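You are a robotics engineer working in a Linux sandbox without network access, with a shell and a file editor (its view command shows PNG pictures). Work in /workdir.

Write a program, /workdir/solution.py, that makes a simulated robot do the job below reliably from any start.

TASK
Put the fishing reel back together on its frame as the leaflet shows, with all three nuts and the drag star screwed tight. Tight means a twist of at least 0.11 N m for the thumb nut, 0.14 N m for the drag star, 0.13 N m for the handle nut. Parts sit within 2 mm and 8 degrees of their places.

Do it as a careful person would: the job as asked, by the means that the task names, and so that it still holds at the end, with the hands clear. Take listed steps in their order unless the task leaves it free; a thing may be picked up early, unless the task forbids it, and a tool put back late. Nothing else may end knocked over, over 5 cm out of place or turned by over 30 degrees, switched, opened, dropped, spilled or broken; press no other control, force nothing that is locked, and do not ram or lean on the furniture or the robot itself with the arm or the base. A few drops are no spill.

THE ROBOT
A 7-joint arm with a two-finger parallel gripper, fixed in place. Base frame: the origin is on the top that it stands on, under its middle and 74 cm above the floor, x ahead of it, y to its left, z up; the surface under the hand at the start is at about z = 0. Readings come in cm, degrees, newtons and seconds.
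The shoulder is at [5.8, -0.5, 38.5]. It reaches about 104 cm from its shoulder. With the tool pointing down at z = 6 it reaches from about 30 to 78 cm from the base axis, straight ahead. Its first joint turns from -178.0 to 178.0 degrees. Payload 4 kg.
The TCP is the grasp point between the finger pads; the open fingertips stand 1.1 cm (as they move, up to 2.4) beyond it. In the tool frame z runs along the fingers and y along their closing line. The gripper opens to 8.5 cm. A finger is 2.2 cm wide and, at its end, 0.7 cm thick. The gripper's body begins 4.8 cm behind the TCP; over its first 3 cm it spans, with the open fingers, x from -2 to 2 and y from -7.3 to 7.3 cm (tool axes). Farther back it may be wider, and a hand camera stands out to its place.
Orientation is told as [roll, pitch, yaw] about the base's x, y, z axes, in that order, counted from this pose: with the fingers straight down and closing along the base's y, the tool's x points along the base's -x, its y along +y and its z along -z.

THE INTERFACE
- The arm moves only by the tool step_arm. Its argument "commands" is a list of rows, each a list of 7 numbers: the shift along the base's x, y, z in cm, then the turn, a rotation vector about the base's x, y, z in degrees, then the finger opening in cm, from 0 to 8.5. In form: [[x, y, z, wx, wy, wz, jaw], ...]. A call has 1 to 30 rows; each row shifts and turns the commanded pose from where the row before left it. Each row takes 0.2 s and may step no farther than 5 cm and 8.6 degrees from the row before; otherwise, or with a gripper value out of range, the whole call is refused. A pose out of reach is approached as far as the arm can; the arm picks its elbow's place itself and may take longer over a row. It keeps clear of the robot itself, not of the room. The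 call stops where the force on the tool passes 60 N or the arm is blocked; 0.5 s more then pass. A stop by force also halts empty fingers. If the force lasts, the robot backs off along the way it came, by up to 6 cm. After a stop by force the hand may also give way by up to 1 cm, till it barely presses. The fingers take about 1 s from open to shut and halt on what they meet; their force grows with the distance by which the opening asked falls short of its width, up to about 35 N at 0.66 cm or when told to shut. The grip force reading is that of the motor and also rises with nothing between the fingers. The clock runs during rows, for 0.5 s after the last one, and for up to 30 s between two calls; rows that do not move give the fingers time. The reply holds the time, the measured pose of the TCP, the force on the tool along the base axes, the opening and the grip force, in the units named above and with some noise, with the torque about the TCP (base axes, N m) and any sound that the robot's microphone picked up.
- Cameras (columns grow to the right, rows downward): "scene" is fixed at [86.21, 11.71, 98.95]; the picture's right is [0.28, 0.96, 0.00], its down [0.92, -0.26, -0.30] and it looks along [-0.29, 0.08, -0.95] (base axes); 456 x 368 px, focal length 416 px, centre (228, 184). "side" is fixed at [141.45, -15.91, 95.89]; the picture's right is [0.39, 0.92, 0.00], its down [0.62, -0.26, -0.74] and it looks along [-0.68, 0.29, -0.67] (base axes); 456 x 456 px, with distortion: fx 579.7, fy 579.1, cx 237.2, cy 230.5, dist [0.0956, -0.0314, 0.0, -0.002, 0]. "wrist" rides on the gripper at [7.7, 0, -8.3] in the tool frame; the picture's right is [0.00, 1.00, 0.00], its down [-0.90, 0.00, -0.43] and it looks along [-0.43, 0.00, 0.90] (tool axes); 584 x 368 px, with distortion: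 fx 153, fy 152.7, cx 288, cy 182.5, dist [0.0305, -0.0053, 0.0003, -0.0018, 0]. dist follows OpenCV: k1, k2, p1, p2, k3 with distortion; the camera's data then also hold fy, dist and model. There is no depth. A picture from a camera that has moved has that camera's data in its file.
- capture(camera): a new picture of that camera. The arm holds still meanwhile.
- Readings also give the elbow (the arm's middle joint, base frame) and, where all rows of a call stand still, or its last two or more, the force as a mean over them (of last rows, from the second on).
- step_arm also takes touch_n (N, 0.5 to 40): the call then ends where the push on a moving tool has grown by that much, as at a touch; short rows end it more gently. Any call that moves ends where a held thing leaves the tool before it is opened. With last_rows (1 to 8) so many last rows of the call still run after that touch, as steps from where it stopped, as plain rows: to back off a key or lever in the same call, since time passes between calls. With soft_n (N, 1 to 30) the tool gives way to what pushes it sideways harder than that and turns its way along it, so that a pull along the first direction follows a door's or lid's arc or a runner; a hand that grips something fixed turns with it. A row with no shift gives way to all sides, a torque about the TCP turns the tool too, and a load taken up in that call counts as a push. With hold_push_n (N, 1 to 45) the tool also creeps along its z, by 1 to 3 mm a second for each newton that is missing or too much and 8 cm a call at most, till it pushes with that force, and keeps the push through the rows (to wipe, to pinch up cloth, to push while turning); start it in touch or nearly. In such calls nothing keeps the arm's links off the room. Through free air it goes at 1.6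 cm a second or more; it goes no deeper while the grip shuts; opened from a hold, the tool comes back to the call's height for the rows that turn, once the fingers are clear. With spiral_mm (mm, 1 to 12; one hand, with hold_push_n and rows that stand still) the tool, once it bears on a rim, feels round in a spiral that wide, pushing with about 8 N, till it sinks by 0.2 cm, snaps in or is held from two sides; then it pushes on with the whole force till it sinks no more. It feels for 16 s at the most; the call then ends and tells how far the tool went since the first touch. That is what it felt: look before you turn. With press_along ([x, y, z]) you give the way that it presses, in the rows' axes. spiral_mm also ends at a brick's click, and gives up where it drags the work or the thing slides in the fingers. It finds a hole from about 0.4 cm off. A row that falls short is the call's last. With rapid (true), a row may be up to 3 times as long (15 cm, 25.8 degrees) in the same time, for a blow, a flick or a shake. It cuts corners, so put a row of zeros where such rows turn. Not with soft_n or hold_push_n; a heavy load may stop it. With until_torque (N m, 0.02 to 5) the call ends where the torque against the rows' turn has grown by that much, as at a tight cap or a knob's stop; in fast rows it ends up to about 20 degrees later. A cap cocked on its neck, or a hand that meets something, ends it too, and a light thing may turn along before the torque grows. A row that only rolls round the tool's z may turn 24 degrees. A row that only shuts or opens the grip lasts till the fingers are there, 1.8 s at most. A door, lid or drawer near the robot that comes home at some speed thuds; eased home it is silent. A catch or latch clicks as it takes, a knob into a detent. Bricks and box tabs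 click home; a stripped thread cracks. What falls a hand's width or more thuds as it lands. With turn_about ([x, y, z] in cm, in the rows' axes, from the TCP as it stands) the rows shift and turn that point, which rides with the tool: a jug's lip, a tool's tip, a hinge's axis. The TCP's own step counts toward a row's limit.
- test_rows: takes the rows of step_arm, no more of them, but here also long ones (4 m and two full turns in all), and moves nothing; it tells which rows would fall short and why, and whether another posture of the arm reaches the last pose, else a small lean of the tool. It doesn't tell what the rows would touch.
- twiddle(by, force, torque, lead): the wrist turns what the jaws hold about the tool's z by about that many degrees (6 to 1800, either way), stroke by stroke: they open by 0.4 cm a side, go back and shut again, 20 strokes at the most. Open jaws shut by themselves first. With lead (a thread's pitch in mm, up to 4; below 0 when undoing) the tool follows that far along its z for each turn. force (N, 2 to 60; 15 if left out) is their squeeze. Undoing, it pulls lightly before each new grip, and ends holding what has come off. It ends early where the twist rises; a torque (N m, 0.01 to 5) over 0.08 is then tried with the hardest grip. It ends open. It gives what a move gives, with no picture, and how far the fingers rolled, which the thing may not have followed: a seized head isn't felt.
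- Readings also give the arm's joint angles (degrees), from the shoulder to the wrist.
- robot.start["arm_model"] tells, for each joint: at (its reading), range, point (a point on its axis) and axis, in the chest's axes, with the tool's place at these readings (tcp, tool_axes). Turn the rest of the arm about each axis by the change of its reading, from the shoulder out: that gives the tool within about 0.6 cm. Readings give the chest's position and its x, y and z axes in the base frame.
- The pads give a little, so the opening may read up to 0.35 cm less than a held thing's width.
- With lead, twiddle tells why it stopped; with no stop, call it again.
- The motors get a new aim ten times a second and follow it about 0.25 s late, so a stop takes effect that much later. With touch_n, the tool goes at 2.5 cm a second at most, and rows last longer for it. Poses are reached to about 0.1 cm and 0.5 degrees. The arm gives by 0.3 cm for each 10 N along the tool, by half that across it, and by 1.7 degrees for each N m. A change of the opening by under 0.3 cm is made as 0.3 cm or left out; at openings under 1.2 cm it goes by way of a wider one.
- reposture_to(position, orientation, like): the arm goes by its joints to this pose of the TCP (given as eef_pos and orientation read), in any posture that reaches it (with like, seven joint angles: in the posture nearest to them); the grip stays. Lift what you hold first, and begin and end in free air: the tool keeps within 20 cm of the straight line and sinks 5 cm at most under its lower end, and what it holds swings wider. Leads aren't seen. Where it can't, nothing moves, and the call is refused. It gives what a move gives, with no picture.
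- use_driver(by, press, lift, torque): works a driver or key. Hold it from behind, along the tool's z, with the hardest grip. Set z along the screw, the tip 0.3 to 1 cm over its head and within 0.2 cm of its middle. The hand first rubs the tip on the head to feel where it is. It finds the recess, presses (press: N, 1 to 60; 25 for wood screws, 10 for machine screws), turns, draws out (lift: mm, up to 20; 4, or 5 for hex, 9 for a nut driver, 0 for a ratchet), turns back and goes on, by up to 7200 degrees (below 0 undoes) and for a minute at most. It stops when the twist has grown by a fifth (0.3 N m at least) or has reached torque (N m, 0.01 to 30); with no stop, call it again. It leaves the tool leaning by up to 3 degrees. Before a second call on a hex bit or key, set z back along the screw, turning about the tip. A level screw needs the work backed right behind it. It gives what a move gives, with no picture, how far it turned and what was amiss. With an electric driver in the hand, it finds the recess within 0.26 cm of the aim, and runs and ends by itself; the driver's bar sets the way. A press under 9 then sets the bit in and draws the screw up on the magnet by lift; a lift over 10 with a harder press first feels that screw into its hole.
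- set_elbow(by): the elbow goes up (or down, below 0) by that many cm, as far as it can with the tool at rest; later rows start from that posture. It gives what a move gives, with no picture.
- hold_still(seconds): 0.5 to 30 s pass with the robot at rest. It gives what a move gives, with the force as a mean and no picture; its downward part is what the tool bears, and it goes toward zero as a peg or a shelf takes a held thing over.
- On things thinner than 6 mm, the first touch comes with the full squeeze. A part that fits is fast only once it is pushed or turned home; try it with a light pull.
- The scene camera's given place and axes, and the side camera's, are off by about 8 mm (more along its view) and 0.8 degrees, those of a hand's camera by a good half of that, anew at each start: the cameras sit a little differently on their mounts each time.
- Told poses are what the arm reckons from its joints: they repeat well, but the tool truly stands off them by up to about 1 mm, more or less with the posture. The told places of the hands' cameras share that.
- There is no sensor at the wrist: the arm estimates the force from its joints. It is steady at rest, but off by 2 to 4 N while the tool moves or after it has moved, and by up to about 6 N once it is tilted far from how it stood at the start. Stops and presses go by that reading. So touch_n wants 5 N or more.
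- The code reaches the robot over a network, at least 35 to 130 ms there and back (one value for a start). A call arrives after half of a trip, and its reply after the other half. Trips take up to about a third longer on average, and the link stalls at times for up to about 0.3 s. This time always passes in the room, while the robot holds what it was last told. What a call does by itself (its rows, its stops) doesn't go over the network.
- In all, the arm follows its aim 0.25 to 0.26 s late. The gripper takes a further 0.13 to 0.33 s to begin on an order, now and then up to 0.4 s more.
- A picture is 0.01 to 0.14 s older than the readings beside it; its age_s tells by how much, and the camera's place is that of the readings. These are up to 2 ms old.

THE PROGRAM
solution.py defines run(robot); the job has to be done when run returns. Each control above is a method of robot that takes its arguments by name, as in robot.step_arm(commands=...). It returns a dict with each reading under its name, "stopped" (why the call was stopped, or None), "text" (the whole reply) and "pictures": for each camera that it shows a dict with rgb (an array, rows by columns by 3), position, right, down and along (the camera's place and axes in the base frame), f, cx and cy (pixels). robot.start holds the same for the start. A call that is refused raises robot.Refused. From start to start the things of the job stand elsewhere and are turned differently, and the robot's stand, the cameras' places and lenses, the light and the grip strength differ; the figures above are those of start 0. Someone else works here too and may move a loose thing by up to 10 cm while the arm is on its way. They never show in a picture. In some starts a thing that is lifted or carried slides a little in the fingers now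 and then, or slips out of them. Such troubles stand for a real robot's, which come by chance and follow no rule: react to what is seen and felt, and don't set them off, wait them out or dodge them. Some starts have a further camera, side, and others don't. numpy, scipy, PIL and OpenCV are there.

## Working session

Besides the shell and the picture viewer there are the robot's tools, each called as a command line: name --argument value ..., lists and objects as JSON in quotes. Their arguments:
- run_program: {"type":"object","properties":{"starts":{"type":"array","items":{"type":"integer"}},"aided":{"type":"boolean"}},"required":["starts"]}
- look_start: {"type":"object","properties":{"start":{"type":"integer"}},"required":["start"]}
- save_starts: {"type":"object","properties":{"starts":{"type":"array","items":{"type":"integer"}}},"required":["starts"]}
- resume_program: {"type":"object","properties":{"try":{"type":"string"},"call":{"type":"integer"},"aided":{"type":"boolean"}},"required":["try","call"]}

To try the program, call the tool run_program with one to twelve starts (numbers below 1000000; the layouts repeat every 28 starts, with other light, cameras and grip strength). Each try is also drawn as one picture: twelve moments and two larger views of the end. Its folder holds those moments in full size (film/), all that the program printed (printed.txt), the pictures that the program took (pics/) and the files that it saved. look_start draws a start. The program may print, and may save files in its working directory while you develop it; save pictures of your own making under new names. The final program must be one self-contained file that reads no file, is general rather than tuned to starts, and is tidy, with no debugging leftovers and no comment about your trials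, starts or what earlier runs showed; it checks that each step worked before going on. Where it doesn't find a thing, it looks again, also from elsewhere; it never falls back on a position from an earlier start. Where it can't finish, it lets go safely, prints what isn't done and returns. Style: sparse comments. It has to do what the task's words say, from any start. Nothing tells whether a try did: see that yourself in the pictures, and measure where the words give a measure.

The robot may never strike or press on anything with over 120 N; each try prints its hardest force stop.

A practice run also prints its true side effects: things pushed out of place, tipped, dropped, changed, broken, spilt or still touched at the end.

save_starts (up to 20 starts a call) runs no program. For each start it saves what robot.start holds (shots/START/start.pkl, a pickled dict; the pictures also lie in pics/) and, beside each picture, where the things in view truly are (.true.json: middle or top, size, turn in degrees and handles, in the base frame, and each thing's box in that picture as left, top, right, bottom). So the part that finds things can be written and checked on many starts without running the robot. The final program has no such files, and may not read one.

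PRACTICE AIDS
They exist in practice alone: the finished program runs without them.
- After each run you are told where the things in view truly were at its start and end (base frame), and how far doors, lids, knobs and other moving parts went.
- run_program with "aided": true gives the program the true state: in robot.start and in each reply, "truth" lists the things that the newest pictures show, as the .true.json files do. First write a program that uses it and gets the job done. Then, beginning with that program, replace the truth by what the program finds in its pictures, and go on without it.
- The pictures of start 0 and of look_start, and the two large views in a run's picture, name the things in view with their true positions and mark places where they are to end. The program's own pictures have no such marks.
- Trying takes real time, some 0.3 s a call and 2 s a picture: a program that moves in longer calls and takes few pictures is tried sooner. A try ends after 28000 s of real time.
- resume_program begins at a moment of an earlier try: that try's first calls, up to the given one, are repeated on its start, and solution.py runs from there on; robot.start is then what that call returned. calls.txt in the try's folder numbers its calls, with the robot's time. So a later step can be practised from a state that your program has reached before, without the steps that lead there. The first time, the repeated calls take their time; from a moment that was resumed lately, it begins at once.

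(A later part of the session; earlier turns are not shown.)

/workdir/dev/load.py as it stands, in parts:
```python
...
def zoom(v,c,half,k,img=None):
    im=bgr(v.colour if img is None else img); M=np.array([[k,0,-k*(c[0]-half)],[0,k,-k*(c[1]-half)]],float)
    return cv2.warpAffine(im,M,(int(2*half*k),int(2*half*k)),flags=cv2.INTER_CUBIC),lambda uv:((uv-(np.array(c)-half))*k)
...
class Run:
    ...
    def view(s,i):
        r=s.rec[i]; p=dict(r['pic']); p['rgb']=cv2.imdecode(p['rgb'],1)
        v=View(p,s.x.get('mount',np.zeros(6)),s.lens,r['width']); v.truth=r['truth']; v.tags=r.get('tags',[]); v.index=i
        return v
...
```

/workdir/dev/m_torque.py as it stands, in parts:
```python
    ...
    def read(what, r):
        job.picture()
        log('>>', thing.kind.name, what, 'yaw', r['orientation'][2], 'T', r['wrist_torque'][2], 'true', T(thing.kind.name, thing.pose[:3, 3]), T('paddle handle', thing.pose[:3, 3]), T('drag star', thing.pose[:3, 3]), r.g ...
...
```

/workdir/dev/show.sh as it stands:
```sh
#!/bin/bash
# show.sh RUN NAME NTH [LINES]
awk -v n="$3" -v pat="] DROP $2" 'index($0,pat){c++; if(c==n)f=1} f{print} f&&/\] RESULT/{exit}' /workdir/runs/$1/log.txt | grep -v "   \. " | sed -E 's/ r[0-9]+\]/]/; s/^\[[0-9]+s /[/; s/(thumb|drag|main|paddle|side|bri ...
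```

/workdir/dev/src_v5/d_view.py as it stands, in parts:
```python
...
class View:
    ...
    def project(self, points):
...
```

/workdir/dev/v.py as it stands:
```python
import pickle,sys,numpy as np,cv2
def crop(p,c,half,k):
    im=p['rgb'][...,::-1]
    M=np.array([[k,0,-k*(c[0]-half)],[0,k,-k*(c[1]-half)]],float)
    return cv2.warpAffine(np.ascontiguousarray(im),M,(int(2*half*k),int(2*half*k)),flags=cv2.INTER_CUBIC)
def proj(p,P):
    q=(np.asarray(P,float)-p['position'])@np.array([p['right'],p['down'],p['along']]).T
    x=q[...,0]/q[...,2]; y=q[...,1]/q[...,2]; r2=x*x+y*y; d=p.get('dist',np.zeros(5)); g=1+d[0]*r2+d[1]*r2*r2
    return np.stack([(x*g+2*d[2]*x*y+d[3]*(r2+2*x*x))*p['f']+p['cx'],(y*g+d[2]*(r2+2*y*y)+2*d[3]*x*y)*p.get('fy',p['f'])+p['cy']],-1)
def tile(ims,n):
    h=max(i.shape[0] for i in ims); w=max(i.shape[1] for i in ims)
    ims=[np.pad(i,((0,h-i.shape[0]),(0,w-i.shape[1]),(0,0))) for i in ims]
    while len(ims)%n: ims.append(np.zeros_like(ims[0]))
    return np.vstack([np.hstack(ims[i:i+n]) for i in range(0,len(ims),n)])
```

```bash
cd /workdir; export OMP_NUM_THREADS=1; python dev/t_drops.py 026; cat dev/load.py; ls -la runs/026_start28 | head -20
```

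```text
main gear 9 / 10
28 h19 r 3 at( -0, -3) z 9.4 t  0 a 0 T  OK
30 h10 r14 at(  5, 15) z 0.5 t  0 a 2 F ?s OK-held
32 h10 r23 at(-25,-15) z 0.5 t  0 a 6 T ? OK
34 h20 r 6 at( -6,-14) z 0.5 t  0 a10 T ?Ts OK
36 h19 r 3 at(  0, -3) z 9.4 t  0 a 0 T  OK
38 unseen ? OK
40 h19 r 3 at( 28,-19) z 0.7 t174 a33 T ???TTT? OK
42 h21 r 5 at( -1, -9) z 0.5 t  0 a 5 T ? OK
44 h19 r 3 at(  0, -3) z 3.6 t  0 a 0 F ?TTT?sTs F:the arm was stopped  L3.6] t0
46 h18 r 8 at( -9,  0) z 1.6 t134 a 1 T ?s OK
drag washer 8 / 10
28 h16 r 8 at(-10,-29) z 1.3 t 90 a27 T ?TTT?T?? OK
30 h15 r11 at(-17,  2) z 0.2 t  0 a 6 F ?s OK-held
32 h16 r11 at(-12, -9) z 0.2 t  0 a 5 T ? OK
34 h21 r 6 at(-19,-17) z 1.3 t 90 a19 T ?????? F: was not found L1.3] t90
36 h12 r18 at(-17,  1) z 0.2 t  0 a 3 T ?? OK
38 h19 r 3 at(-16,-16) z 0.2 t  0 a21 T ?? OK
40 h19 r 3 at(-12,  3) z 0.2 t  0 a14 T ? OK
42 h20 r 3 at( -9,  2) z 0.2 t  0 a 7 T ?TTT? OK
44 h22 r 3 at(-11, -6) z 0.2 t180 a11 F ?s OK-held
46 h21 r 2 at(  5,-15) z 1.3 t 90 a15 T ?T?TTT?? F: was not found L1.3] t90
drag sleeve 9 / 10
28 h20 r 3 at( -0, -3) z11.6 t  0 a 0 T  OK
30 h20 r 3 at(  5,-22) z 1.4 t  0 a20 F ?s OK-held
32 h20 r 3 at(  0, -3) z11.6 t  0 a 0 T  OK
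34 h10 r25 at( 24,  1) z 1.0 t105 a 5 F ?Tss OK-held
36 h23 r 5 at( 14, -2) z 1.4 t  0 a 9 T ? OK
38 h20 r 5 at( -8, 10) z 1.0 t105 a 9 T ?sTsTsTs F:no clear way for the L1.0] t105
40 h17 r12 at( 12,-14) z 1.4 t  0 a 7 T ? OK
42 h20 r 3 at( -0, -3) z11.6 t  0 a 0 T  OK
44 h13 r 9 at(  6, -9) z 1.4 t  0 a 2 F ?s OK-held
46 h20 r 3 at( -8,-18) z 1.0 t105 a17 F ?ss OK-held
side cover 9 / 10
28 h27 r 2 at( 17, -4) z 1.9 t  0 a16 T ? OK
30 h14 r24 at( 27, -6) z 1.9 t  0 a 4 F ?s OK-held
32 h21 r11 at( 21, -1) z 1.9 t  0 a11 T ? OK
34 h18 r22 at( 21,-10) z 2.4 t  7 a 1 F ?ss OK-held
36 h23 r 5 at( 37, 16) z 1.9 t179 a35 T ? OK-held
38 h18 r16 at( 16, -1) z 1.9 t  0 a 0 F ?s OK-held
40 h21 r21 at(  3,-21) z 1.9 t  0 a 1 T ? OK
42 h12 r20 at( 18,-14) z 1.9 t  0 a 3 T ? OK
44 h21 r 8 at(  3, 12) z 1.9 t176 a 6 F ?TTT?T?? F:the grip missed  L1.9] t180
46 h16 r17 at( 17,-13) z 1.9 t  0 a 5 F ?s OK-held
thumb nut 16 / 19
28 h17 r 3 at( -1,  2) z12.1 t  0 a 3 T ?s OK
28 h11 r25 at( 19, 19) z 0.9 t 90 a10 T ?Ts OK
30 h12 r10 at(  6,  8) z 0.8 t180 a 8 F ?s OK-held
30 unseen ?s OK-held
32 h17 r 4 at(-11, 13) z 0.9 t 90 a14 T ?s OK
32 h 8 r28 at( 31, -4) z 0.9 t 90 a 3 T ?s OK
34 h18 r15 at( 21,  5) z 0.8 t  0 a 7 F ?s OK-held
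34 h11 r10 at(-11, -1) z 0.9 t 90 a 2 F ?s OK-held
36 h17 r 4 at( -3,  1) z12.5 t  0 a 0 T  OK
36 h21 r 4 at(-13,-19) z 0.9 t 90 a26 T ?TTTT?sT F:the arm fell short o L0.9] t90
38 h17 r24 at( 26, -3) z 0.8 t  0 a 3 F ?s OK-held
38 h17 r 9 at( -1,  5) z 2.9 t 90 a10 F ?TT?Tss OK-held
40 h19 r 3 at( 48, -1) z 0.9 t 90 a44 T ?T??T??? OK
40 h16 r23 at( 31,  5) z 0.9 t 90 a10 T ?TsTTT?T F:the grip missed  L0.9] t90
42 h14 r10 at(-31, 22) z 0.9 t 90 a29 T ? OK
44 h17 r 4 at( -3, 10) z 0.9 t 90 a10 F ?TTT?T?? OK-held
44 h 9 r26 at( 25,  7) z 0.8 t180 a 1 F ?s OK-held
46 h19 r 4 at(-25, -1) z 0.9 t 90 a21 F ?TTTT??T F:the grip missed 
46 unseen ?ss OK-held
drag star 7 / 9
28 h11 r20 at(  8,-18) z 0.5 t180 a 2 T ?T F: did not screw tight L13.4] t180
30 unseen ?s OK-held
32 h20 r 8 at(  3,-10) z 0.5 t  0 a 3 T ?s OK
34 h15 r16 at( 19, -9) z 0.6 t174 a 4 F ?s OK-held
38 h 8 r26 at( 19,-18) z 0.5 t  0 a 0 F ?s OK-held
40 h14 r11 at( 15,  2) z 0.5 t  0 a 4 T ? OK
42 unseen ?T F: did not screw tight L13.4] t180
44 unseen ?ss OK-held
46 unseen ?s OK-held
paddle handle 10 / 10
28 h21 r 3 at( -6,-14) z 0.9 t 89 a13 F ?Tss OK-held
30 unseen ?T OK-held
32 h12 r30 at( 34,  5) z 1.6 t  0 a 4 T ? OK
34 unseen ?s OK-held
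36 h16 r13 at(  9,-14) z 0.9 t 88 a 4 F ?ss OK-held
38 h15 r21 at( 25,  1) z 1.6 t  0 a 5 F ?s OK-held
40 h15 r17 at( 13,-17) z 1.6 t  0 a 5 T ? OK
42 h24 r 4 at( 16, 11) z 0.9 t 88 a17 F ?ss OK-held
44 unseen ?s OK-held
46 unseen ?T?sss OK-held
handle nut 9 / 10
28 h15 r10 at(  7,-11) z 0.9 t  0 a 3 F ?s OK-held
30 unseen ?s?sTsTs F:the arm fell short o
32 h21 r 1 at(  0,  3) z12.2 t  0 a 2 T ?s OK
34 unseen  OK
36 h21 r 3 at( 28,-17) z 0.9 t  0 a31 F ??s OK-held
38 h13 r20 at(-28,-27) z 1.0 t 90 a20 F ?s OK-held
40 h24 r 8 at(-15,  2) z 1.0 t 90 a 9 T ?ss OK
42 h19 r10 at( 16, -2) z 0.9 t  0 a 6 F ?s?ss OK-held
44 unseen ?sss OK-held
46 unseen ?sss OK-held
line spool 2 / 2
30 h26 r 5 at( -6,  3) z 5.9 t 19 a 2 T ?s OK
32 h27 r 0 at( 18,-24) z 2.9 t 90 a30 T ?T?T? OK-held
bridge plate 4 / 5
30 unseen ?????? F: was not found
32 h27 r 3 at( 13,-22) z 3.7 t  0 a23 T ?? OK
34 h27 r 3 at(  5, -9) z 1.2 t135 a 8 T ?TT?T?s OK
38 h14 r41 at(-39,  9) z 3.7 t  0 a 2 T ? OK
40 h20 r35 at(-25, 24) z 3.7 t  0 a 1 T ? OK
pinion 5 / 6
30 h 8 r18 at( -3, 10) z 0.7 t 90 a 8 F ?s?T?T?T F:there is no way to t L0.8] t90
32 h11 r15 at(  1,-18) z 0.7 t  0 a 3 T ? OK
34 h21 r 4 at( -1,-17) z 0.7 t 90 a14 T ?s OK
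36 h19 r 3 at( -3,  2) z 9.6 t  0 a 1 T ?s OK
38 h17 r 0 at( 14,-13) z 0.7 t 90 a19 T ?s OK
40 h15 r 6 at( -2, 11) z 0.7 t 90 a 6 T ?ss OK
import sys,pickle,json,time,glob,os
for f in sorted(glob.glob('/workdir/src/[a-y]_*.py')): exec(compile(open(f).read(),f,'exec'))
sys.path.insert(0,'/workdir/dev')
from v import tile
np.set_printoptions(precision=3,suppress=True,linewidth=180)
def start(i): return pickle.load(open(f'/workdir/shots/{i}/start.pkl','rb'))
class Fake:
    def __init__(s,i): s.start=start(i)
def tool_of(r): return pose(r['eef_pos'],Rotation.from_euler('xyz',r['orientation'],degrees=True).as_matrix()@TOOL_DOWN)
def bgr(c): return np.ascontiguousarray(np.clip(c*np.array([112,138,148]),0,255).astype('u1')[...,::-1])
def zoom(v,c,half,k,img=None):
    im=bgr(v.colour if img is None else img); M=np.array([[k,0,-k*(c[0]-half)],[0,k,-k*(c[1]-half)]],float)
    return cv2.warpAffine(im,M,(int(2*half*k),int(2*half*k)),flags=cv2.INTER_CUBIC),lambda uv:((uv-(np.array(c)-half))*k)
def poly(im,pts,col=(0,255,0)): cv2.polylines(im,[(np.asarray(pts)*16).round().astype('i4')],True,col,1,cv2.LINE_AA,4)
def log(*a): print(*a)
def tag(*a): pass
KINDS={k.name: k for k in (SPOOL, PLATE, PINION, GEAR, WASHER, SLEEVE, COVER, THUMB_NUT, STAR, HANDLE, HANDLE_NUT, BLOCK, PEG)}
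def true_pose(t):
    w = flat(*t['centre'][:2], t['yaw'], t['foot_top_z'][0])
    return w @ flat(0, .4) if t['name'] in ('bridge plate','side cover') else w
class Run:
        d=pickle.load(open(f'/workdir/runs/{path}/rec.pkl','rb')); s.rec=d['rec']; s.start=d['start']; s.x=d['extra']; s.path=path
        s.lens=inverse(tool_of(s.start))@View(s.start['pictures']['wrist']).told
    def view(s,i):
        r=s.rec[i]; p=dict(r['pic']); p['rgb']=cv2.imdecode(p['rgb'],1)
        v=View(p,s.x.get('mount',np.zeros(6)),s.lens,r['width']); v.truth=r['truth']; v.tags=r.get('tags',[]); v.index=i
        return v
    def tagged(s,t,name=None): return [i for i,r in enumerate(s.rec) if any(g[0]==t and (name is None or g[1]==name) for g in r.get('tags',[]))]
DATA=[f'012_start{i}' for i in (0,2,3,4,7,9,11,16,22,24,26,27)]

D13=[f'013_start{i}' for i in (1,5,6,8,10,12,13,14,15,17,19,26)]
def truth_of(v,k,near):
    ts=[t for t in v.truth or [] if t['name']==k.name]
    if not ts: return None
    t=min(ts,key=lambda t:np.linalg.norm(true_pose(t)[:3,3]-near[:3,3])); return true_pose(t),t
D14=[f'014_start{i}' for i in (1,8,11,12,19,20,21,23,25,18,3,7)]
total 67200
drwxr-xr-x   4 agent agent     4096 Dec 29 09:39 .
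drwxr-xr-x 126 agent agent     4096 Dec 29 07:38 ..
-rw-r--r--   1 agent agent    18720 Jan  1  1970 calls.txt
drwxr-xr-x   2 agent agent     4096 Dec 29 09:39 film
-rw-r--r--   1 agent agent  1290401 Jan  1  1970 film.png
-rw-r--r--   1 agent agent   130744 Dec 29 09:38 log.txt
drwxr-xr-x   2 agent agent    20480 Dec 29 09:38 pics
-rw-r--r--   1 agent agent        5 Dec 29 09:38 printed.txt
-rw-r--r--   1 agent agent 67222437 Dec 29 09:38 rec.pkl
-rw-r--r--   1 agent agent    97557 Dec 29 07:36 solution.py
```

```bash
cd /workdir; dev/show.sh 026_start36 "thumb nut" 2 70; echo ------; dev/show.sh 026_start40 "thumb nut" 2 70
```

```text
[#405 p114] DROP nut share 0.722 from [ 3.56 0.66 20.69] at [-13.14 -19.3 0.9 ] z 0.9 tilt 90 away 26.029 intact True
[#412 p117] likeliest [ 0. -480.13 -644.99 -839.2 ]
[#412 p117] SLIP nut [38.82 45.51 18.41]
[#412 p117] SEEK nut [38.82 45.51 0. ] 27
[#418 p120] stray nut [34.32 40.56 1.2 ] 0.168
[#418 p120] stray nut [43.77 36.51 4.35] 0.165
[#424 p123] stray nut [36.32 40.56 1.1 ] 0.105
[#424 p123] stray nut [33.92 40.56 0.7 ] 0.091
[#424 p123] fallen nut [36.32 40.56 1.1 ] (array([36.75, 40.5 , 0.88]), 48, 41) (array([36.86, 40.37, 0.61]), 48, 40) (array([36.9
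[#424 p123] confirm nut [36.85 40.4 0.4 ] moved 0.625 up 0.669 score 0.272 3 (0, 48, 90, 180)
[#424 p123] TROUBLE there is no way to take hold of the nut
[#430 p126] stray nut [38.41 40.66 1.1 ] 0.108
[#430 p126] stray nut [36.01 40.66 1.5 ] 0.1
[#430 p126] fallen nut [38.41 40.66 1.1 ] (array([38.77, 40.5 , 0.88]), 48, 41) (array([38.87, 40.19, -0.55]), 48, 43) (array([39.
[#430 p126] confirm nut [38.54 39.18 0.4 ] moved 1.878 up 0.669 score 0.349 3 (0, 48, 90, 180)
[#430 p126] TROUBLE there is no way to take hold of the nut
[#434 p128] stray nut [38.92 40.12 2.7 ] 0.11
[#434 p128] stray nut [36.52 40.12 2.3 ] 0.102
[#434 p128] fallen nut [38.92 40.12 2.7 ] (array([38.6 , 39.7 , 0.88]), 48, 24) (array([38.86, 39.8 , 4.14]), 48, 23) (array([38.8
[#434 p128] confirm nut [38.64 39.15 0.4 ] moved 0.051 up 0.669 score 0.276 2 (0, 48, 90, 180)
[#434 p128] TROUBLE there is no way to take hold of the nut
[#438 p130] stray nut [39.04 40.49 1.1 ] 0.112
[#438 p130] stray nut [36.64 40.09 1.5 ] 0.11
[#438 p130] fallen nut [39.04 40.49 1.1 ] (array([39.3 , 40.25, 0.88]), 48, 16) (array([39.24, 40.2 , 4.25]), 48, 21) (array([39.2
[#438 p130] confirm nut [39.31 39.98 3.76] moved 0.332 up 0.669 score 0.321 2 
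[#438 p130] grasp nut direct False tilt 24.0 24.0 opening 2.84 of 15 r 52.461
[#442 p131] confirm nut [39.11 40.11 3.76] moved 0.232 up 0.669 score 0.144 2 
[#442 p131] TROUBLE the nut has moved
[#442 p131] SEEK nut [39.32 40.52 0. ] 27
[#450 p134] found nut [26.08 15. 0.9 ] 38.152 0.0 0.658
[#455 p136] stray nut [26.93 14.83 1.5 ] 0.494
[#455 p136] fallen nut [26.93 14.83 1.5 ] (array([26.75, 14.74, 0.9 ]), 90, 300) (array([26.79, 14.75, 1.07]), 90, 315) (array([26
[#455 p136] confirm nut [26.3 15.31 0.9 ] moved 0.031 up 0.0 score 0.761 2 (0, 48, 90, 180)
[#455 p136] grasp nut direct False tilt 52.0 38.0 opening 2.84 of 15 r 25.465
[#458 p137] confirm nut [26.31 15.3 0.9 ] moved 0.012 up 0.0 score 0.558 2 
[#465 p138] gripped nut 1.8 0.184
[#466 p138] STAGE nut [42.97 18.98 0. ] 1.0
[#471 p138] TROUBLE the arm fell short of its goal
[#471 p138] STAGE nut [42.97 18.98 0. ] 1.0
[#474 p138] TROUBLE the arm fell short of its goal
[#474 p138] STAGE nut [42.97 18.98 0. ] 1.0
[#477 p138] TROUBLE the arm fell short of its goal
[#477 p138] STAGE nut [42.97 18.98 0. ] 1.0
[#480 p138] TROUBLE the arm fell short of its goal
[#480 p138] STAGE nut [42.97 18.98 0. ] 1.0
[#483 p138] TROUBLE the arm fell short of its goal
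[#483 p138] STAGE nut [42.97 18.98 0. ] 1.0
[#486 p138] TROUBLE the arm fell short of its goal
[#486 p138] STAGE nut [42.97 18.98 0. ] 1.0
[#489 p138] STAGE nut [42.97 18.98 0. ] 1.0
[#492 p138] STAGE nut [42.97 18.98 0. ] 1.0
[#504 p141] LEFT {'name': 'nut', 'centre': [29.1, 10.0, 0.9], 'size': [1.8, 1.7, 1.5], 'yaw': 75.0, 'tilt': 90, 'foot_top_z': [-0.
[#504 p141] RESULT nut FAIL the arm fell short of its goal dt 362.3
------
[#760 p229] DROP nut share 0.429 from [22.51 -0.3 15.55] at [31.33 5. 0.9 ] z 0.9 tilt 90 away 10.295 intact True
[#760 p229] SLIP nut [67.48 28.69 15.54]
[#760 p229] SEEK nut [67.48 28.69 0. ] 27
[#766 p232] found nut [76.83 33.41 0.9 ] -144.706 0.0 0.752
[#772 p235] stray nut [76.41 34. 1.1 ] 0.43
[#772 p235] stray nut [76.41 34.4 3.5 ] 0.258
[#772 p235] fallen nut [76.41 34. 1.1 ] (array([76.36, 33.86, 0.9 ]), 90, 607) (array([76.36, 33.88, 0.79]), 90, 609) (array([76.3
[#772 p235] confirm nut [76.75 33.29 0.9 ] moved 0.032 up 0.0 score 0.686 3 (0, 48, 90, 180)
[#772 p235] confirm handle [77.98 38.76 0. ] moved 0.274 up 1.0 score 0.738 1 
[#772 p235] grasp nut direct False tilt 75.0 21.091 opening 2.84 of 44 r 78.101
[#775 p236] confirm nut [76.73 33.39 0.9 ] moved 0.107 up 0.0 score 0.0 2 
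[#775 p236] TROUBLE the nut has moved
[#781 p239] stray nut [76.35 33.89 1.1 ] 0.464
[#781 p239] stray nut [76.35 34.29 3.5 ] 0.254
[#781 p239] fallen nut [76.35 33.89 1.1 ] (array([76.36, 33.87, 0.9 ]), 90, 636) (array([76.24, 34.04, 1.03]), 48, 651) (array([76
[#781 p239] confirm nut [76.78 33.3 0.9 ] moved 0.031 up 0.0 score 0.672 3 (0, 48, 90, 180)
[#781 p239] confirm handle [78.12 38.9 0. ] moved 0.199 up 1.0 score 0.783 1 
[#781 p239] grasp nut direct False tilt 52.0 40.433 opening 2.84 of 15 r 78.109
[#785 p240] confirm nut [76.72 33.35 0.9 ] moved 0.081 up 0.0 score 0.744 2 
[#792 p241] gripped nut 1.85 0.789
[#793 p241] STAGE nut [59.97 16.96 0. ] 0.993
[#804 p243] confirm nut [59.59 16.81 0.4 ] moved 0.413 up 0.669 score 0.331 2 (0, 48, 90, 180)
[#804 p243] grasp nut direct True tilt 24.0 24.0 opening 2.84 of 12 r 56.363
[#807 p244] confirm nut [59.73 17.58 0.4 ] moved 0.775 up 0.669 score 0.324 2 
[#807 p244] TROUBLE the nut has moved
[#811 p246] confirm nut [59.78 17.53 0.4 ] moved 0.063 up 0.669 score 0.31 2 (0, 48, 90, 180)
[#811 p246] grasp nut direct True tilt 24.0 24.0 opening 2.84 of 12 r 56.816
[#814 p247] confirm nut [60.16 17.56 0.4 ] moved 0.38 up 0.669 score 0.302 2 
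[#814 p247] TROUBLE the nut has moved
[#818 p249] stray nut [59.76 16.89 1.5 ] 0.516
[#818 p249] stray nut [62.16 18.09 1.5 ] 0.267
[#818 p249] fallen nut [59.76 16.89 1.5 ] (array([59.77, 18.05, 0.88]), 48, 119) (array([59.63, 16.68, 2.46]), 48, 91) (array([59.
[#818 p249] confirm nut [59.82 18.31 2.91] moved 0.021 up -0.593 score 0.404 2 
[#818 p249] SHOVE nut [59.76 17.73 0. ] 1.331 [2. 0. 0.] 0.0
[#827 p249] TROUBLE there is no way to take hold of the nut
[#827 p249] SEEK nut [61.76 17.73 0. ] 27
[#834 p252] found nut [59.88 16.41 0.9 ] 88.188 0.0 0.558
[#838 p254] stray nut [61.8 15.99 1.5 ] 0.525
[#838 p254] stray nut [63. 17.99 0.7 ] 0.302
[#838 p254] fallen nut [61.8 15.99 1.5 ] (array([60.63, 16.46, 0.9 ]), 90, 550) (array([61.26, 16.47, 0.91]), 48, 343) (array([60.
[#838 p254] confirm nut [59.9 16.48 0.9 ] moved 0.016 up 0.0 score 0.559 2 (0, 48, 90, 180)
[#838 p254] grasp nut direct False tilt 75.0 15.0 opening 2.84 of 70 r 57.06
[#841 p255] confirm nut [59.82 16.43 0.9 ] moved 0.097 up 0.0 score 0.442 2 
[#845 p255] TROUBLE the grip missed the nut
[#845 p255] SEEK nut [60.54 16.4 0. ] 27
[#852 p258] found nut [60.05 16.09 0.9 ] 102.209 0.0 0.571
[#852 p258] stray nut [62.34 16.4 1.2 ] 0.63
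[#852 p258] stray nut [71.79 16.4 1.2 ] 0.6
[#856 p260] stray nut [61.54 16. 1.5 ] 0.548
[#856 p260] stray nut [63.54 17.6 1.1 ] 0.377
[#856 p260] fallen nut [61.54 16. 1.5 ] (array([60.97, 16.31, 0.9 ]), 90, 314) (array([60.98, 16.3 , 1. ]), 90, 317) (array([60.92
[#856 p260] confirm nut [60.19 16.3 1.02] moved 0.007 up 0.114 score 0.515 2 
[#856 p260] grasp nut direct False tilt 60.0 25.201 opening 2.84 of 20 r 57.283
[#859 p261] confirm nut [60.38 16.37 1.02] moved 0.202 up 0.114 score 0.427 2 
[#865 p261] TROUBLE the grip missed the nut
[#869 p263] stray nut [61.5 16.31 1.1 ] 0.545
[#869 p263] stray nut [63.5 17.91 1.1 ] 0.329
[#869 p263] fallen nut [61.5 16.31 1.1 ] (array([60.96, 16.28, 0.9 ]), 90, 319) (array([60.95, 16.3 , 0.86]), 90, 315) (array([60.
[#869 p263] confirm nut [60.2 16.38 0.89] moved 0.02 up 0.153 score 0.516 2 
[#869 p263] grasp nut direct False tilt 60.0 21.213 opening 2.84 of 8 r 57.303
[#872 p264] confirm nut [60.14 16.4 0.89] moved 0.065 up 0.153 score 0.544 2 
[#879 p264] TROUBLE the grip missed the nut
[#883 p266] stray nut [61.65 15.94 1.5 ] 0.55
[#883 p266] stray nut [63.25 17.54 0.7 ] 0.336
[#883 p266] fallen nut [61.65 15.94 1.5 ] (array([60.96, 16.14, 0.9 ]), 90, 341) (array([60.91, 16.34, 1.14]), 90, 346) (array([60
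[#883 p266] confirm nut [60.12 16.32 0.77] moved 0.054 up 0.122 score 0.522 2 
[#883 p266] grasp nut direct False tilt 60.0 23.019 opening 2.84 of 16 r 57.201
[#886 p267] confirm nut [60.1 16.35 0.77] moved 0.036 up 0.122 score 0.531 2 
[#893 p267] TROUBLE the grip missed the nut
[#897 p269] stray nut [61.21 16.26 1.1 ] 0.547
```

```bash
cd /workdir; grep -E "^\[[0-9]+s #(46[3-9]|47[0-5]) " runs/026_start36/log.txt | cut -c1-330; echo; grep -E "^\[[0-9]+s #(79[0-9]|80[0-4]|84[0-5]|86[0-5]) " runs/026_start40/log.txt | cut -c1-300
```

```text
[1079s #463 p137 r2818]    . step 4 {'touch_n': 8.0} p [27.87, 13.44, 2.53] o [0.0, -37.5, 131.8] F [-0.4, 0.3, 1.4] w 3.01 g 0.1 q [-5, 62, -5, 123, -46, 31, 1] 
[1081s #464 p137 r2820]    . step 1  p [27.87, 13.42, 2.58] o [0.0, -37.5, 131.8] F [-0.8, -0.6, 3.3] w 1.8 g 43.7 q [-5, 62, -5, 123, -46, 31, 1] ['mean force: [-0.61, -0.41, 2.43]']
[1081s #465 p138 r2821] gripped thumb nut 1.8 0.184
[1082s #466 p138 r2823]    . step 3  p [27.89, 13.5, 3.76] o [0.0, -37.4, 131.8] F [-1.5, -0.2, -0.6] w 1.8 g 43.5 q [-4, 60, -4, 124, -46, 32, 0] 
[1082s #466 p138 r2824] STAGE thumb nut [42.97 18.98  0.  ] 1.0
[1089s #467 p138 r2845]    . step 2  p [30.39, 10.69, 8.48] o [0.2, -37.7, 131.9] F [-2.3, -0.4, -1.4] w 1.8 g 43.8 q [-4, 52, 2, 120, -38, 44, -6] 
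[1089s #467 p138 r2860]    . reposture_to REFUSED it found no way there; nothing moved
[1101s #468 p138 r2873]    . step 30  p [32.97, 17.72, 13.88] o [11.2, 52.5, 169.0] F [-0.5, 1.0, 2.5] w 1.8 g 43.6 q [109, 61, 38, 137, 67, 19, -168] 
[1102s #469 p138 r2874]    . step 2  p [32.97, 17.83, 13.84] o [11.3, 52.5, 169.0] F [1.1, 0.5, 2.6] w 1.8 g 43.8 q [109, 61, 38, 137, 67, 19, -167] ["out of reach, approached as far as the arm can: row 1 (row 1: the arm would meet the robot's body; short by 2.6 cm and 5.0 degrees)"]
[1103s #470 p138 r2876]    . set_ 0 {'by': 20} p [32.99, 17.83, 13.82] o [11.3, 52.5, 169.1] F [0.2, 2.3, 1.4] w 1.8 g 44.3 q [104, 58, 31, 137, 73, 26, -174] ['out of reach, approached as far as the arm can: row 1']
[1105s #471 p138 r2880]    . step 6  p [33.83, 13.83, 17.04] o [22.7, 52.1, 173.5] F [-0.3, 1.8, 1.6] w 1.8 g 43.7 q [98, 53, 30, 137, 62, 32, -156] 
[1105s #471 p138 r2880] TROUBLE the arm fell short of its goal
[1105s #471 p138 r2881] STAGE thumb nut [42.97 18.98  0.  ] 1.0
[1105s #471 p138 r2910]    . reposture_to REFUSED it found no way there; nothing moved
[1113s #472 p138 r2914]    . step 8  p [32.9, 17.8, 13.81] o [10.7, 52.7, 168.8] F [-0.2, 2.5, 2.4] w 1.8 g 43.1 q [109, 61, 38, 137, 68, 19, -170] 
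[1114s #473 p138 r2916]    . set_ 0 {'by': 20} p [32.91, 17.81, 13.78] o [10.8, 52.7, 168.8] F [-0.3, 1.0, 1.7] w 1.8 g 43.9 q [104, 58, 31, 137, 74, 25, -175] ['out of reach, approached as far as the arm can: row 1']
[1116s #474 p138 r2919]    . step 6  p [33.72, 13.82, 17.07] o [22.4, 52.2, 173.0] F [-0.1, 2.6, 4.0] w 1.8 g 43.4 q [98, 53, 29, 137, 62, 32, -156] 
[1116s #474 p138 r2919] TROUBLE the arm fell short of its goal
[1116s #474 p138 r2921] STAGE thumb nut [42.97 18.98  0.  ] 1.0
[1116s #474 p138 r2949]    . reposture_to REFUSED it found no way there; nothing moved
[1124s #475 p138 r2951]    . step 8  p [32.87, 17.81, 13.83] o [11.2, 52.6, 169.0] F [0.4, 1.8, 3.4] w 1.8 g 43.6 q [109, 61, 38, 137, 66, 19, -167] 

[2038s #790 p240 r4917]    . step 4 {'touch_n': 8.0} p [74.9, 35.3, 2.93] o [-18.8, 36.5, 112.8] F [-1.5, 1.3, 4.9] w 2.77 g 1.0 q [42, 90, 2, 22, 42, 66, -120] 
[2040s #791 p240 r4919]    . step 1  p [74.97, 35.15, 3.02] o [-18.9, 36.6, 112.7] F [-1.9, -0.8, 5.6] w 1.85 g 36.9 q [42, 90, 2, 23, 42, 66, -120] ['mean force: [-1.43, 0.21, 5.47]']
[2040s #792 p241 r4920] gripped thumb nut 1.85 0.789
[2041s #793 p241 r4923]    . step 3  p [74.88, 35.14, 3.77] o [-18.7, 36.5, 112.8] F [1.4, 1.1, -1.0] w 1.85 g 36.7 q [42, 88, 2, 24, 42, 66, -121] 
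[2041s #793 p241 r4923] STAGE thumb nut [59.97 16.96  0.  ] 0.993
[2045s #794 p241 r4934]    . step 6  p [74.86, 35.11, 24.85] o [-18.6, 36.4, 112.9] F [0.5, -0.8, -1.8] w 1.85 g 37.0 q [42, 71, 2, 25, 39, 78, -109] 
[2053s #795 p241 r4952]    . repo 0  p [59.57, 14.82, 9.92] o [0.2, -45.0, 89.8] F [0.1, 0.4, 1.1] w 1.85 g 36.5 q [-8, 62, -2, 86, -56, 56, -40] 
[2055s #796 p241 r4955]    . step 1 {'touch_n': 8.0} p [59.52, 14.86, 6.97] o [0.1, -45.0, 89.9] F [0.1, -0.5, 1.2] w 1.85 g 36.5 q [-8, 65, -1, 85, -57, 55, -38] 
[2058s #797 p241 r4960]    . step 11 {'touch_n': 8.0} p [59.49, 14.88, 2.91] o [0.2, -45.0, 89.8] F [1.0, 0.2, 0.8] w 1.85 g 36.6 q [-9, 70, -2, 82, -58, 53, -35] 
[2059s #798 p241 r4962]    . step 1  p [59.49, 14.87, 2.92] o [0.2, -45.0, 89.8] F [1.0, 0.2, 1.5] w 2.96 g 0.0 q [-8, 70, -2, 83, -58, 53, -35] ['mean force: [0.95, 0.25, 1.31]']
[2060s #799 p241 r4963]    . step 1  p [59.52, 14.79, 3.91] o [0.1, -44.9, 89.9] F [0.8, 0.6, 1.3] w 2.96 g 0.1 q [-8, 69, -2, 83, -58, 54, -36] 
[2061s #800 p241 r4965]    . step 1  p [59.51, 14.9, 6.95] o [0.2, -44.9, 89.8] F [0.4, 0.2, 0.5] w 2.96 g 0.1 q [-8, 65, -1, 85, -57, 55, -38] 
[2065s #801 p241 r4970]    . repo 0  p [52.66, 14.63, 11.21] o [-0.1, 0.2, -162.3] F [-0.8, -0.6, 1.7] w 2.96 g 0.2 q [18, 46, 0, 98, -1, 36, 1] 
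[2067s #803 p242 r4973]    . repo 0  p [55.33, 6.06, 11.18] o [-0.3, 0.1, -162.4] F [-0.6, -0.1, 2.0] w 2.96 g 0.0 q [6, 47, -1, 96, 0, 37, 11] 
[2067s #804 p243 r4975] confirm thumb nut [59.59 16.81  0.4 ] moved 0.413 up 0.669 score 0.331 2 (0, 48, 90, 180)
[2067s #804 p243 r4978] grasp thumb nut direct True tilt 24.0 24.0 opening 2.84 of 12 r 56.363
[2173s #840 p254 r5154]    . repo 0  p [62.86, 16.35, 6.92] o [0.0, -15.1, 177.9] F [1.2, -0.7, 2.8] w 2.89 g 0.1 q [14, 70, 0, 50, -4, 75, -14] 
[2173s #841 p255 r5155] confirm thumb nut [59.82 16.43  0.9 ] moved 0.097 up 0.0 score 0.442 2 
[2174s #842 p255 r5156]    . step 1  p [62.64, 16.35, 6.47] o [0.0, -15.1, 177.9] F [-0.2, -0.3, 1.8] w 2.89 g 0.0 q [14, 70, 0, 50, -4, 74, -14] 
[2176s #843 p255 r5159]    . step 4 {'touch_n': 8.0} p [62.01, 16.37, 4.11] o [0.0, -15.1, 177.9] F [0.0, -0.4, 3.1] w 2.92 g 0.4 q [14, 72, 0, 52, -4, 71, -14] ["stopped in row 4: the force on the tool changed by as much as was asked; the commanded pose now lies on the row's line, as far along as t
[2177s #844 p255 r5160]    . step 1  p [62.01, 16.36, 4.11] o [0.0, -15.1, 177.9] F [-0.3, -0.4, 2.5] w 2.92 g 0.4 q [14, 72, 0, 52, -4, 71, -14] ['mean force: [-0.22, -0.39, 2.82]']
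[2179s #845 p255 r5161]    . step 4  p [63.0, 16.34, 7.97] o [0.0, -15.1, 177.9] F [1.2, -0.3, 1.8] w 2.89 g 0.0 q [14, 70, 0, 49, -4, 76, -14] 
[2179s #845 p255 r5161] TROUBLE the grip missed the thumb nut
[2179s #845 p255 r5161] SEEK thumb nut [60.54 16.4   0.  ] 27
[2226s #860 p261 r5237]    . step 1  p [64.04, 15.29, 6.58] o [-10.4, -22.9, -179.9] F [1.1, -0.4, 2.5] w 2.89 g 0.2 q [7, 80, -2, 32, -11, 90, -8] 
[2227s #861 p261 r5238]    . step 1  p [63.95, 15.23, 6.53] o [-10.9, -23.2, -179.1] F [0.9, -0.3, 2.1] w 2.89 g 0.1 q [7, 80, -3, 32, -11, 90, -7] 
[2227s #862 p261 r5239]    . step 1  p [63.98, 15.25, 6.51] o [-10.4, -22.9, -179.8] F [1.3, -0.7, 2.6] w 2.89 g 0.1 q [7, 80, -2, 32, -11, 90, -8] 
[2230s #863 p261 r5242]    . step 4 {'touch_n': 8.0} p [62.96, 15.8, 4.03] o [-10.8, -22.7, -179.7] F [-0.3, -0.3, 4.6] w 2.89 g 0.1 q [8, 79, -1, 37, -13, 84, -6] ["stopped in row 4: the force on the tool changed by as much as was asked; the commanded pose now lies on the row's line, as far along a
[2230s #864 p261 r5244]    . step 1  p [62.97, 15.79, 4.02] o [-10.7, -22.7, -179.7] F [-0.1, -0.4, 4.9] w 2.89 g 0.3 q [8, 79, -1, 37, -13, 84, -6] ['mean force: [-0.13, -0.4, 4.82]']
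[2232s #865 p261 r5245]    . step 5  p [64.41, 14.99, 7.57] o [-10.7, -22.7, -179.7] F [1.1, -0.4, 1.6] w 2.89 g 0.0 q [7, 79, -1, 31, -13, 91, -7] 
[2232s #865 p261 r5245] TROUBLE the grip missed the thumb nut
```

```bash
cd /workdir; export OMP_NUM_THREADS=1; grep "LEFT" runs/026_start40/log.txt | cut -c1-250; cat > /tmp/a.py <<'E'
exec(open('/workdir/dev/load.py').read())
r=Run('026_start40')
ims=[]
for i in (240,241,242,243,253,254,259,260):
    v=r.view(i)
    ts=[t for t in v.truth or [] if t['name']=='thumb nut']
    print(i,[(t['centre'],t['tilt'],t['yaw']) for t in ts])
    c=v.project(np.array([60.3,16.5,1.])) if i>240 else v.project(np.array([76.4,33.9,1.]))
    im,f=zoom(v,c,50,4); ims.append(im)
cv2.imwrite('/workdir/pics/m.png',tile(ims,4))
print([ (t['name'],t['centre']) for t in r.view(253).truth])
E
rm -f pics/m.png; python /tmp/a.py
```

```text
[2393s #929 p276 r5499] LEFT {'name': 'thumb nut', 'centre': [60.4, 15.7, 0.9], 'size': [1.8, 1.7, 1.5], 'yaw': 71.0, 'tilt': 90, 'foot_top_z': [-0.3, 2.1]}
240 [([76.4, 34.0, 0.9], 90, 33.0), ([41.5, 29.6, 12.5], 0, 81.0)]
241 [([59.5, 16.5, 0.8], 0, 20.0), ([41.5, 29.6, 12.5], 0, 81.0)]
242 [([59.5, 16.5, 0.8], 0, 20.0), ([41.5, 29.6, 12.5], 0, 81.0)]
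243 [([59.5, 16.5, 0.8], 0, 20.0), ([41.5, 29.6, 12.5], 0, 81.0)]
253 [([60.8, 16.4, 0.9], 75, 48.0), ([41.5, 29.6, 12.5], 0, 81.0)]
254 [([60.8, 16.4, 0.9], 75, 48.0), ([41.5, 29.6, 12.5], 0, 81.0)]
259 [([60.9, 16.4, 0.9], 90, 85.0), ([41.5, 29.6, 12.5], 0, 81.0)]
260 [([60.9, 16.4, 0.9], 90, 85.0), ([41.5, 29.6, 12.5], 0, 81.0)]
[('line spool', [45.0, 29.0, 6.6]), ('bridge plate', [44.9, 28.6, 12.1]), ('pinion', [45.0, 29.0, 9.6]), ('main gear', [44.9, 26.3, 9.4]), ('drag washer', [44.9, 26.3, 10.1]), ('drag sleeve', [44.9, 26.3, 11.6]), ('side cover', [44.9, 28.6, 10.8]), ('paddle handle', [67.3, 16.2, 0.9]), ('thumb nut', [60.8, 16.4, 0.9]), ('thumb nut', [41.5, 29.6, 12.5]), ('drag star', [60.0, 31.2, 0.5]), ('handle nut', [32.0, 24.0, 0.9]), ('spool block', [26.0, 37.0, 0.7])]
```

View /workdir/pics/m.png

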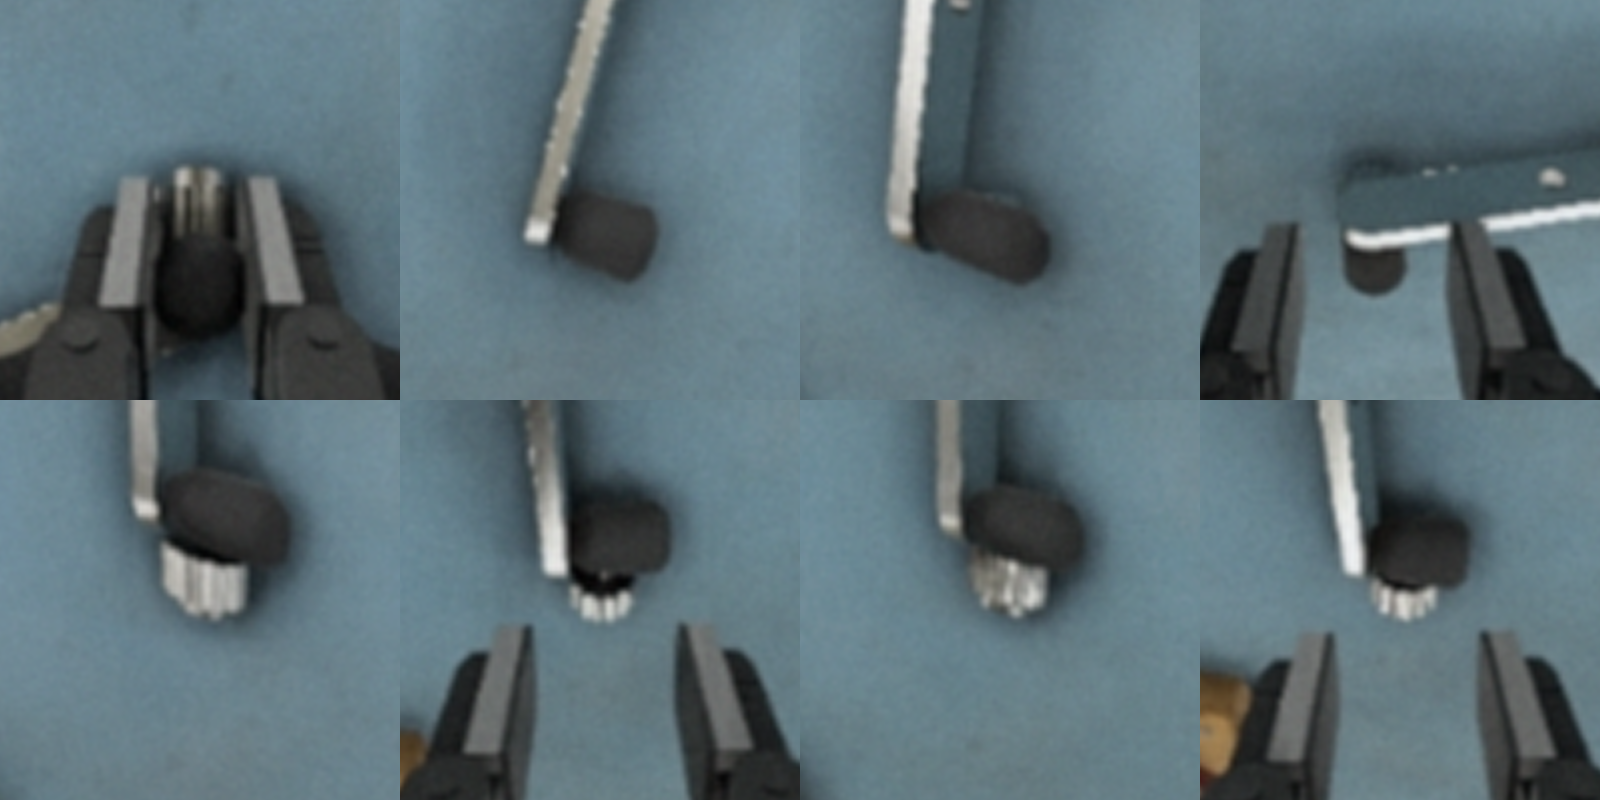

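```bash
cd /workdir; dev/show.sh 026_start46 "thumb nut" 1 60 | grep -v "stray"; echo ------; dev/show.sh 026_start38 "drag sleeve" 1 70 | grep -v "stray"
```

```text
[#693 p247] DROP nut share 0.6 from [-3.84 -0.57 19.27] at [-25.19 -0.8 0.9 ] z 0.9 tilt 90 away 21.352 intact False
[#700 p250] likeliest [ 0. -497.27 -683.8 -862.16]
[#700 p250] SLIP nut [39.97 33.05 18.53]
[#700 p250] SEEK nut [39.97 33.05 0. ] 27
[#712 p256] fallen nut [29.62 28.1 1.5 ] (array([29.64, 28.13, 0.9 ]), 90, 653) (array([29.65, 28.13, 1.01]), 90, 672) (array([29.
[#712 p256] confirm nut [30.33 28.28 0.9 ] moved 0.018 up 0.0 score 0.645 3 (0, 48, 90, 180)
[#712 p256] grasp nut direct False tilt 128.0 38.0 opening 2.84 of 44 r 36.74
[#716 p257] confirm nut [30.34 28.29 0.9 ] moved 0.015 up 0.0 score 0.43 2 
[#721 p257] TROUBLE the grip missed the nut
[#728 p260] fallen nut [28.43 27.76 1.9 ] (array([28.37, 27.98, 0.9 ]), 90, 384) (array([28.46, 27.98, 1.45]), 48, 251) (array([28
[#728 p260] confirm nut [29.08 28.12 0.9 ] moved 0.004 up 0.0 score 0.599 3 (0, 48, 90, 180)
[#728 p260] TROUBLE there is no way to take hold of the nut
[#734 p263] fallen nut [28.37 27.98 1.9 ] (array([28.38, 28.03, 0.9 ]), 90, 404) (array([28.39, 28.03, 0.94]), 90, 405) (array([28
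[#734 p263] confirm nut [29.09 28.16 0.9 ] moved 0.01 up 0.0 score 0.637 3 (0, 48, 90, 180)
[#734 p263] TROUBLE there is no way to take hold of the nut
[#740 p266] fallen nut [28.38 28.02 1.9 ] (array([28.38, 28.01, 0.9 ]), 90, 396) (array([28.39, 28. , 0.97]), 90, 410) (array([28.
[#740 p266] confirm nut [29.09 28.16 0.9 ] moved 0.007 up 0.0 score 0.646 3 (0, 48, 90, 180)
[#740 p266] TROUBLE there is no way to take hold of the nut
[#740 p266] SEEK nut [28.38 28.01 0. ] 27
[#751 p271] fallen nut [25.18 24.01 0.7 ] (array([24.81, 25.01, 0.88]), 48, 73) (array([24.98, 24.34, -0.24]), 48, 92) (array([24.
[#751 p271] confirm nut [24.23 24.17 -0.73] moved 0.565 up 0.669 score 0.132 2 
[#751 p271] SEEK nut [54.89 29.05 0. ] 27
[#758 p274] found nut [60.14 13.66 0. ] 0.0 1.0 0.484
[#765 p277] fallen nut [60.14 13.66 1.1 ] (array([60.07, 13.6 , 0.72]), 0, 180) (array([59.98, 13.76, 0.45]), 48, 191) (array([60.
[#765 p277] confirm nut [60.06 13.62 0. ] moved 0.018 up 1.0 score 0.387 3 (0, 48, 90, 180)
[#765 p277] confirm cover [60.65 4.94 0. ] moved 0.119 up 1.0 score 0.479 1 
[#765 p277] grasp nut direct True tilt 0.0 0.0 opening 2.84 of 12 r 55.763
[#769 p278] confirm nut [60.14 13.71 0. ] moved 0.12 up 1.0 score 0.427 2 
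[#777 p278] TROUBLE the grip missed the nut
[#783 p281] fallen nut [60.14 13.71 1.1 ] (array([60.43, 13.82, 0.88]), 48, 288) (array([60.43, 13.82, 0.9 ]), 48, 291) (array([60
[#783 p281] confirm nut [60.94 13.96 0.4 ] moved 0.012 up 0.669 score 0.384 3 (0, 48, 90, 180)
[#783 p281] confirm cover [60.64 4.94 0. ] moved 0.018 up 1.0 score 0.505 1 
[#783 p281] grasp nut direct True tilt 24.0 25.412 opening 2.84 of 24 r 56.158
[#787 p282] confirm nut [60.98 13.7 0.4 ] moved 0.26 up 0.669 score 0.432 2 
[#792 p282] TROUBLE the grip missed the nut
[#799 p285] fallen nut [60.04 14.13 1.1 ] (array([60.04, 14.66, 0.88]), 48, 103) (array([60.05, 14.61, 1.03]), 48, 118) (array([60
[#799 p285] confirm nut [59.89 15.23 1.01] moved 0.019 up 0.505 score 0.415 3 
[#799 p285] confirm cover [60.64 4.95 0. ] moved 0.012 up 1.0 score 0.504 1 
[#799 p285] grasp nut direct False tilt 30.0 29.728 opening 2.84 of 12 r 56.018
[#802 p286] confirm nut [59.82 15.21 1.01] moved 0.071 up 0.505 score 0.489 2 
------
[#321 p92] DROP sleeve share 0.368 from [-4.53 1.88 19.99] at [-8.11 9.85 1. ] z 1.0 tilt 105 away 8.734 intact True
[#321 p92] SLIP sleeve [45.67 -2.65 19.99]
[#321 p92] SEEK sleeve [45.67 -2.65 0. ] 27
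[#327 p95] found sleeve [36.54 -0.72 1.44] 137.881 -0.292 0.526
[#331 p97] fallen sleeve [37.45 0.24 1.5 ] (array([37. , -0.15, 1.21]), 107, 813) (array([36.99, -0.14, 1.19]), 107, 813) (array([
[#331 p97] confirm sleeve [36.52 -0.74 1.44] moved 0.014 up -0.292 score 0.491 2 (0, 107)
[#331 p97] grasp sleeve direct False tilt 75.0 35.257 opening 2.39 of 40 r 30.997
[#336 p98] confirm sleeve [36.74 -0.77 1.44] moved 0.228 up -0.292 score 0.484 2 
[#343 p99] gripped sleeve 1.33 0.333
[#344 p99] STAGE sleeve [50.21 17.24 0. ] 0.966
[#344 p99] TROUBLE no clear way for the arm
[#344 p99] STAGE sleeve [50.21 17.24 0. ] 0.966
[#344 p99] TROUBLE no clear way for the arm
[#344 p99] STAGE sleeve [50.21 17.24 0. ] 0.966
[#344 p99] TROUBLE no clear way for the arm
[#344 p99] STAGE sleeve [50.21 17.24 0. ] 0.966
[#344 p99] TROUBLE no clear way for the arm
[#344 p99] STAGE sleeve [50.21 17.24 0. ] 0.966
[#344 p99] TROUBLE no clear way for the arm
[#344 p99] STAGE sleeve [50.21 17.24 0. ] 0.966
[#344 p99] TROUBLE no clear way for the arm
[#344 p99] STAGE sleeve [50.21 17.24 0. ] 0.966
[#344 p99] TROUBLE no clear way for the arm
[#344 p99] STAGE sleeve [50.21 17.24 0. ] 0.966
[#344 p99] TROUBLE no clear way for the arm
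[#344 p99] STAGE sleeve [50.21 17.24 0. ] 0.966
[#344 p99] TROUBLE no clear way for the arm
[#344 p99] STAGE sleeve [50.21 17.24 0. ] 0.966
[#344 p99] TROUBLE no clear way for the arm
[#344 p99] STAGE sleeve [50.21 17.24 0. ] 0.966
[#344 p99] STAGE sleeve [50.21 17.24 0. ] 0.966
[#344 p99] STAGE sleeve [50.21 17.24 0. ] 0.966
[#352 p102] LEFT {'name': 'sleeve', 'centre': [38.7, 1.3, 1.0], 'size': [2.8, 2.7, 2.8], 'yaw': 161.0, 'tilt': 105, 'foot_top_z': 
[#352 p102] RESULT sleeve FAIL no clear way for the arm dt 147.2
```

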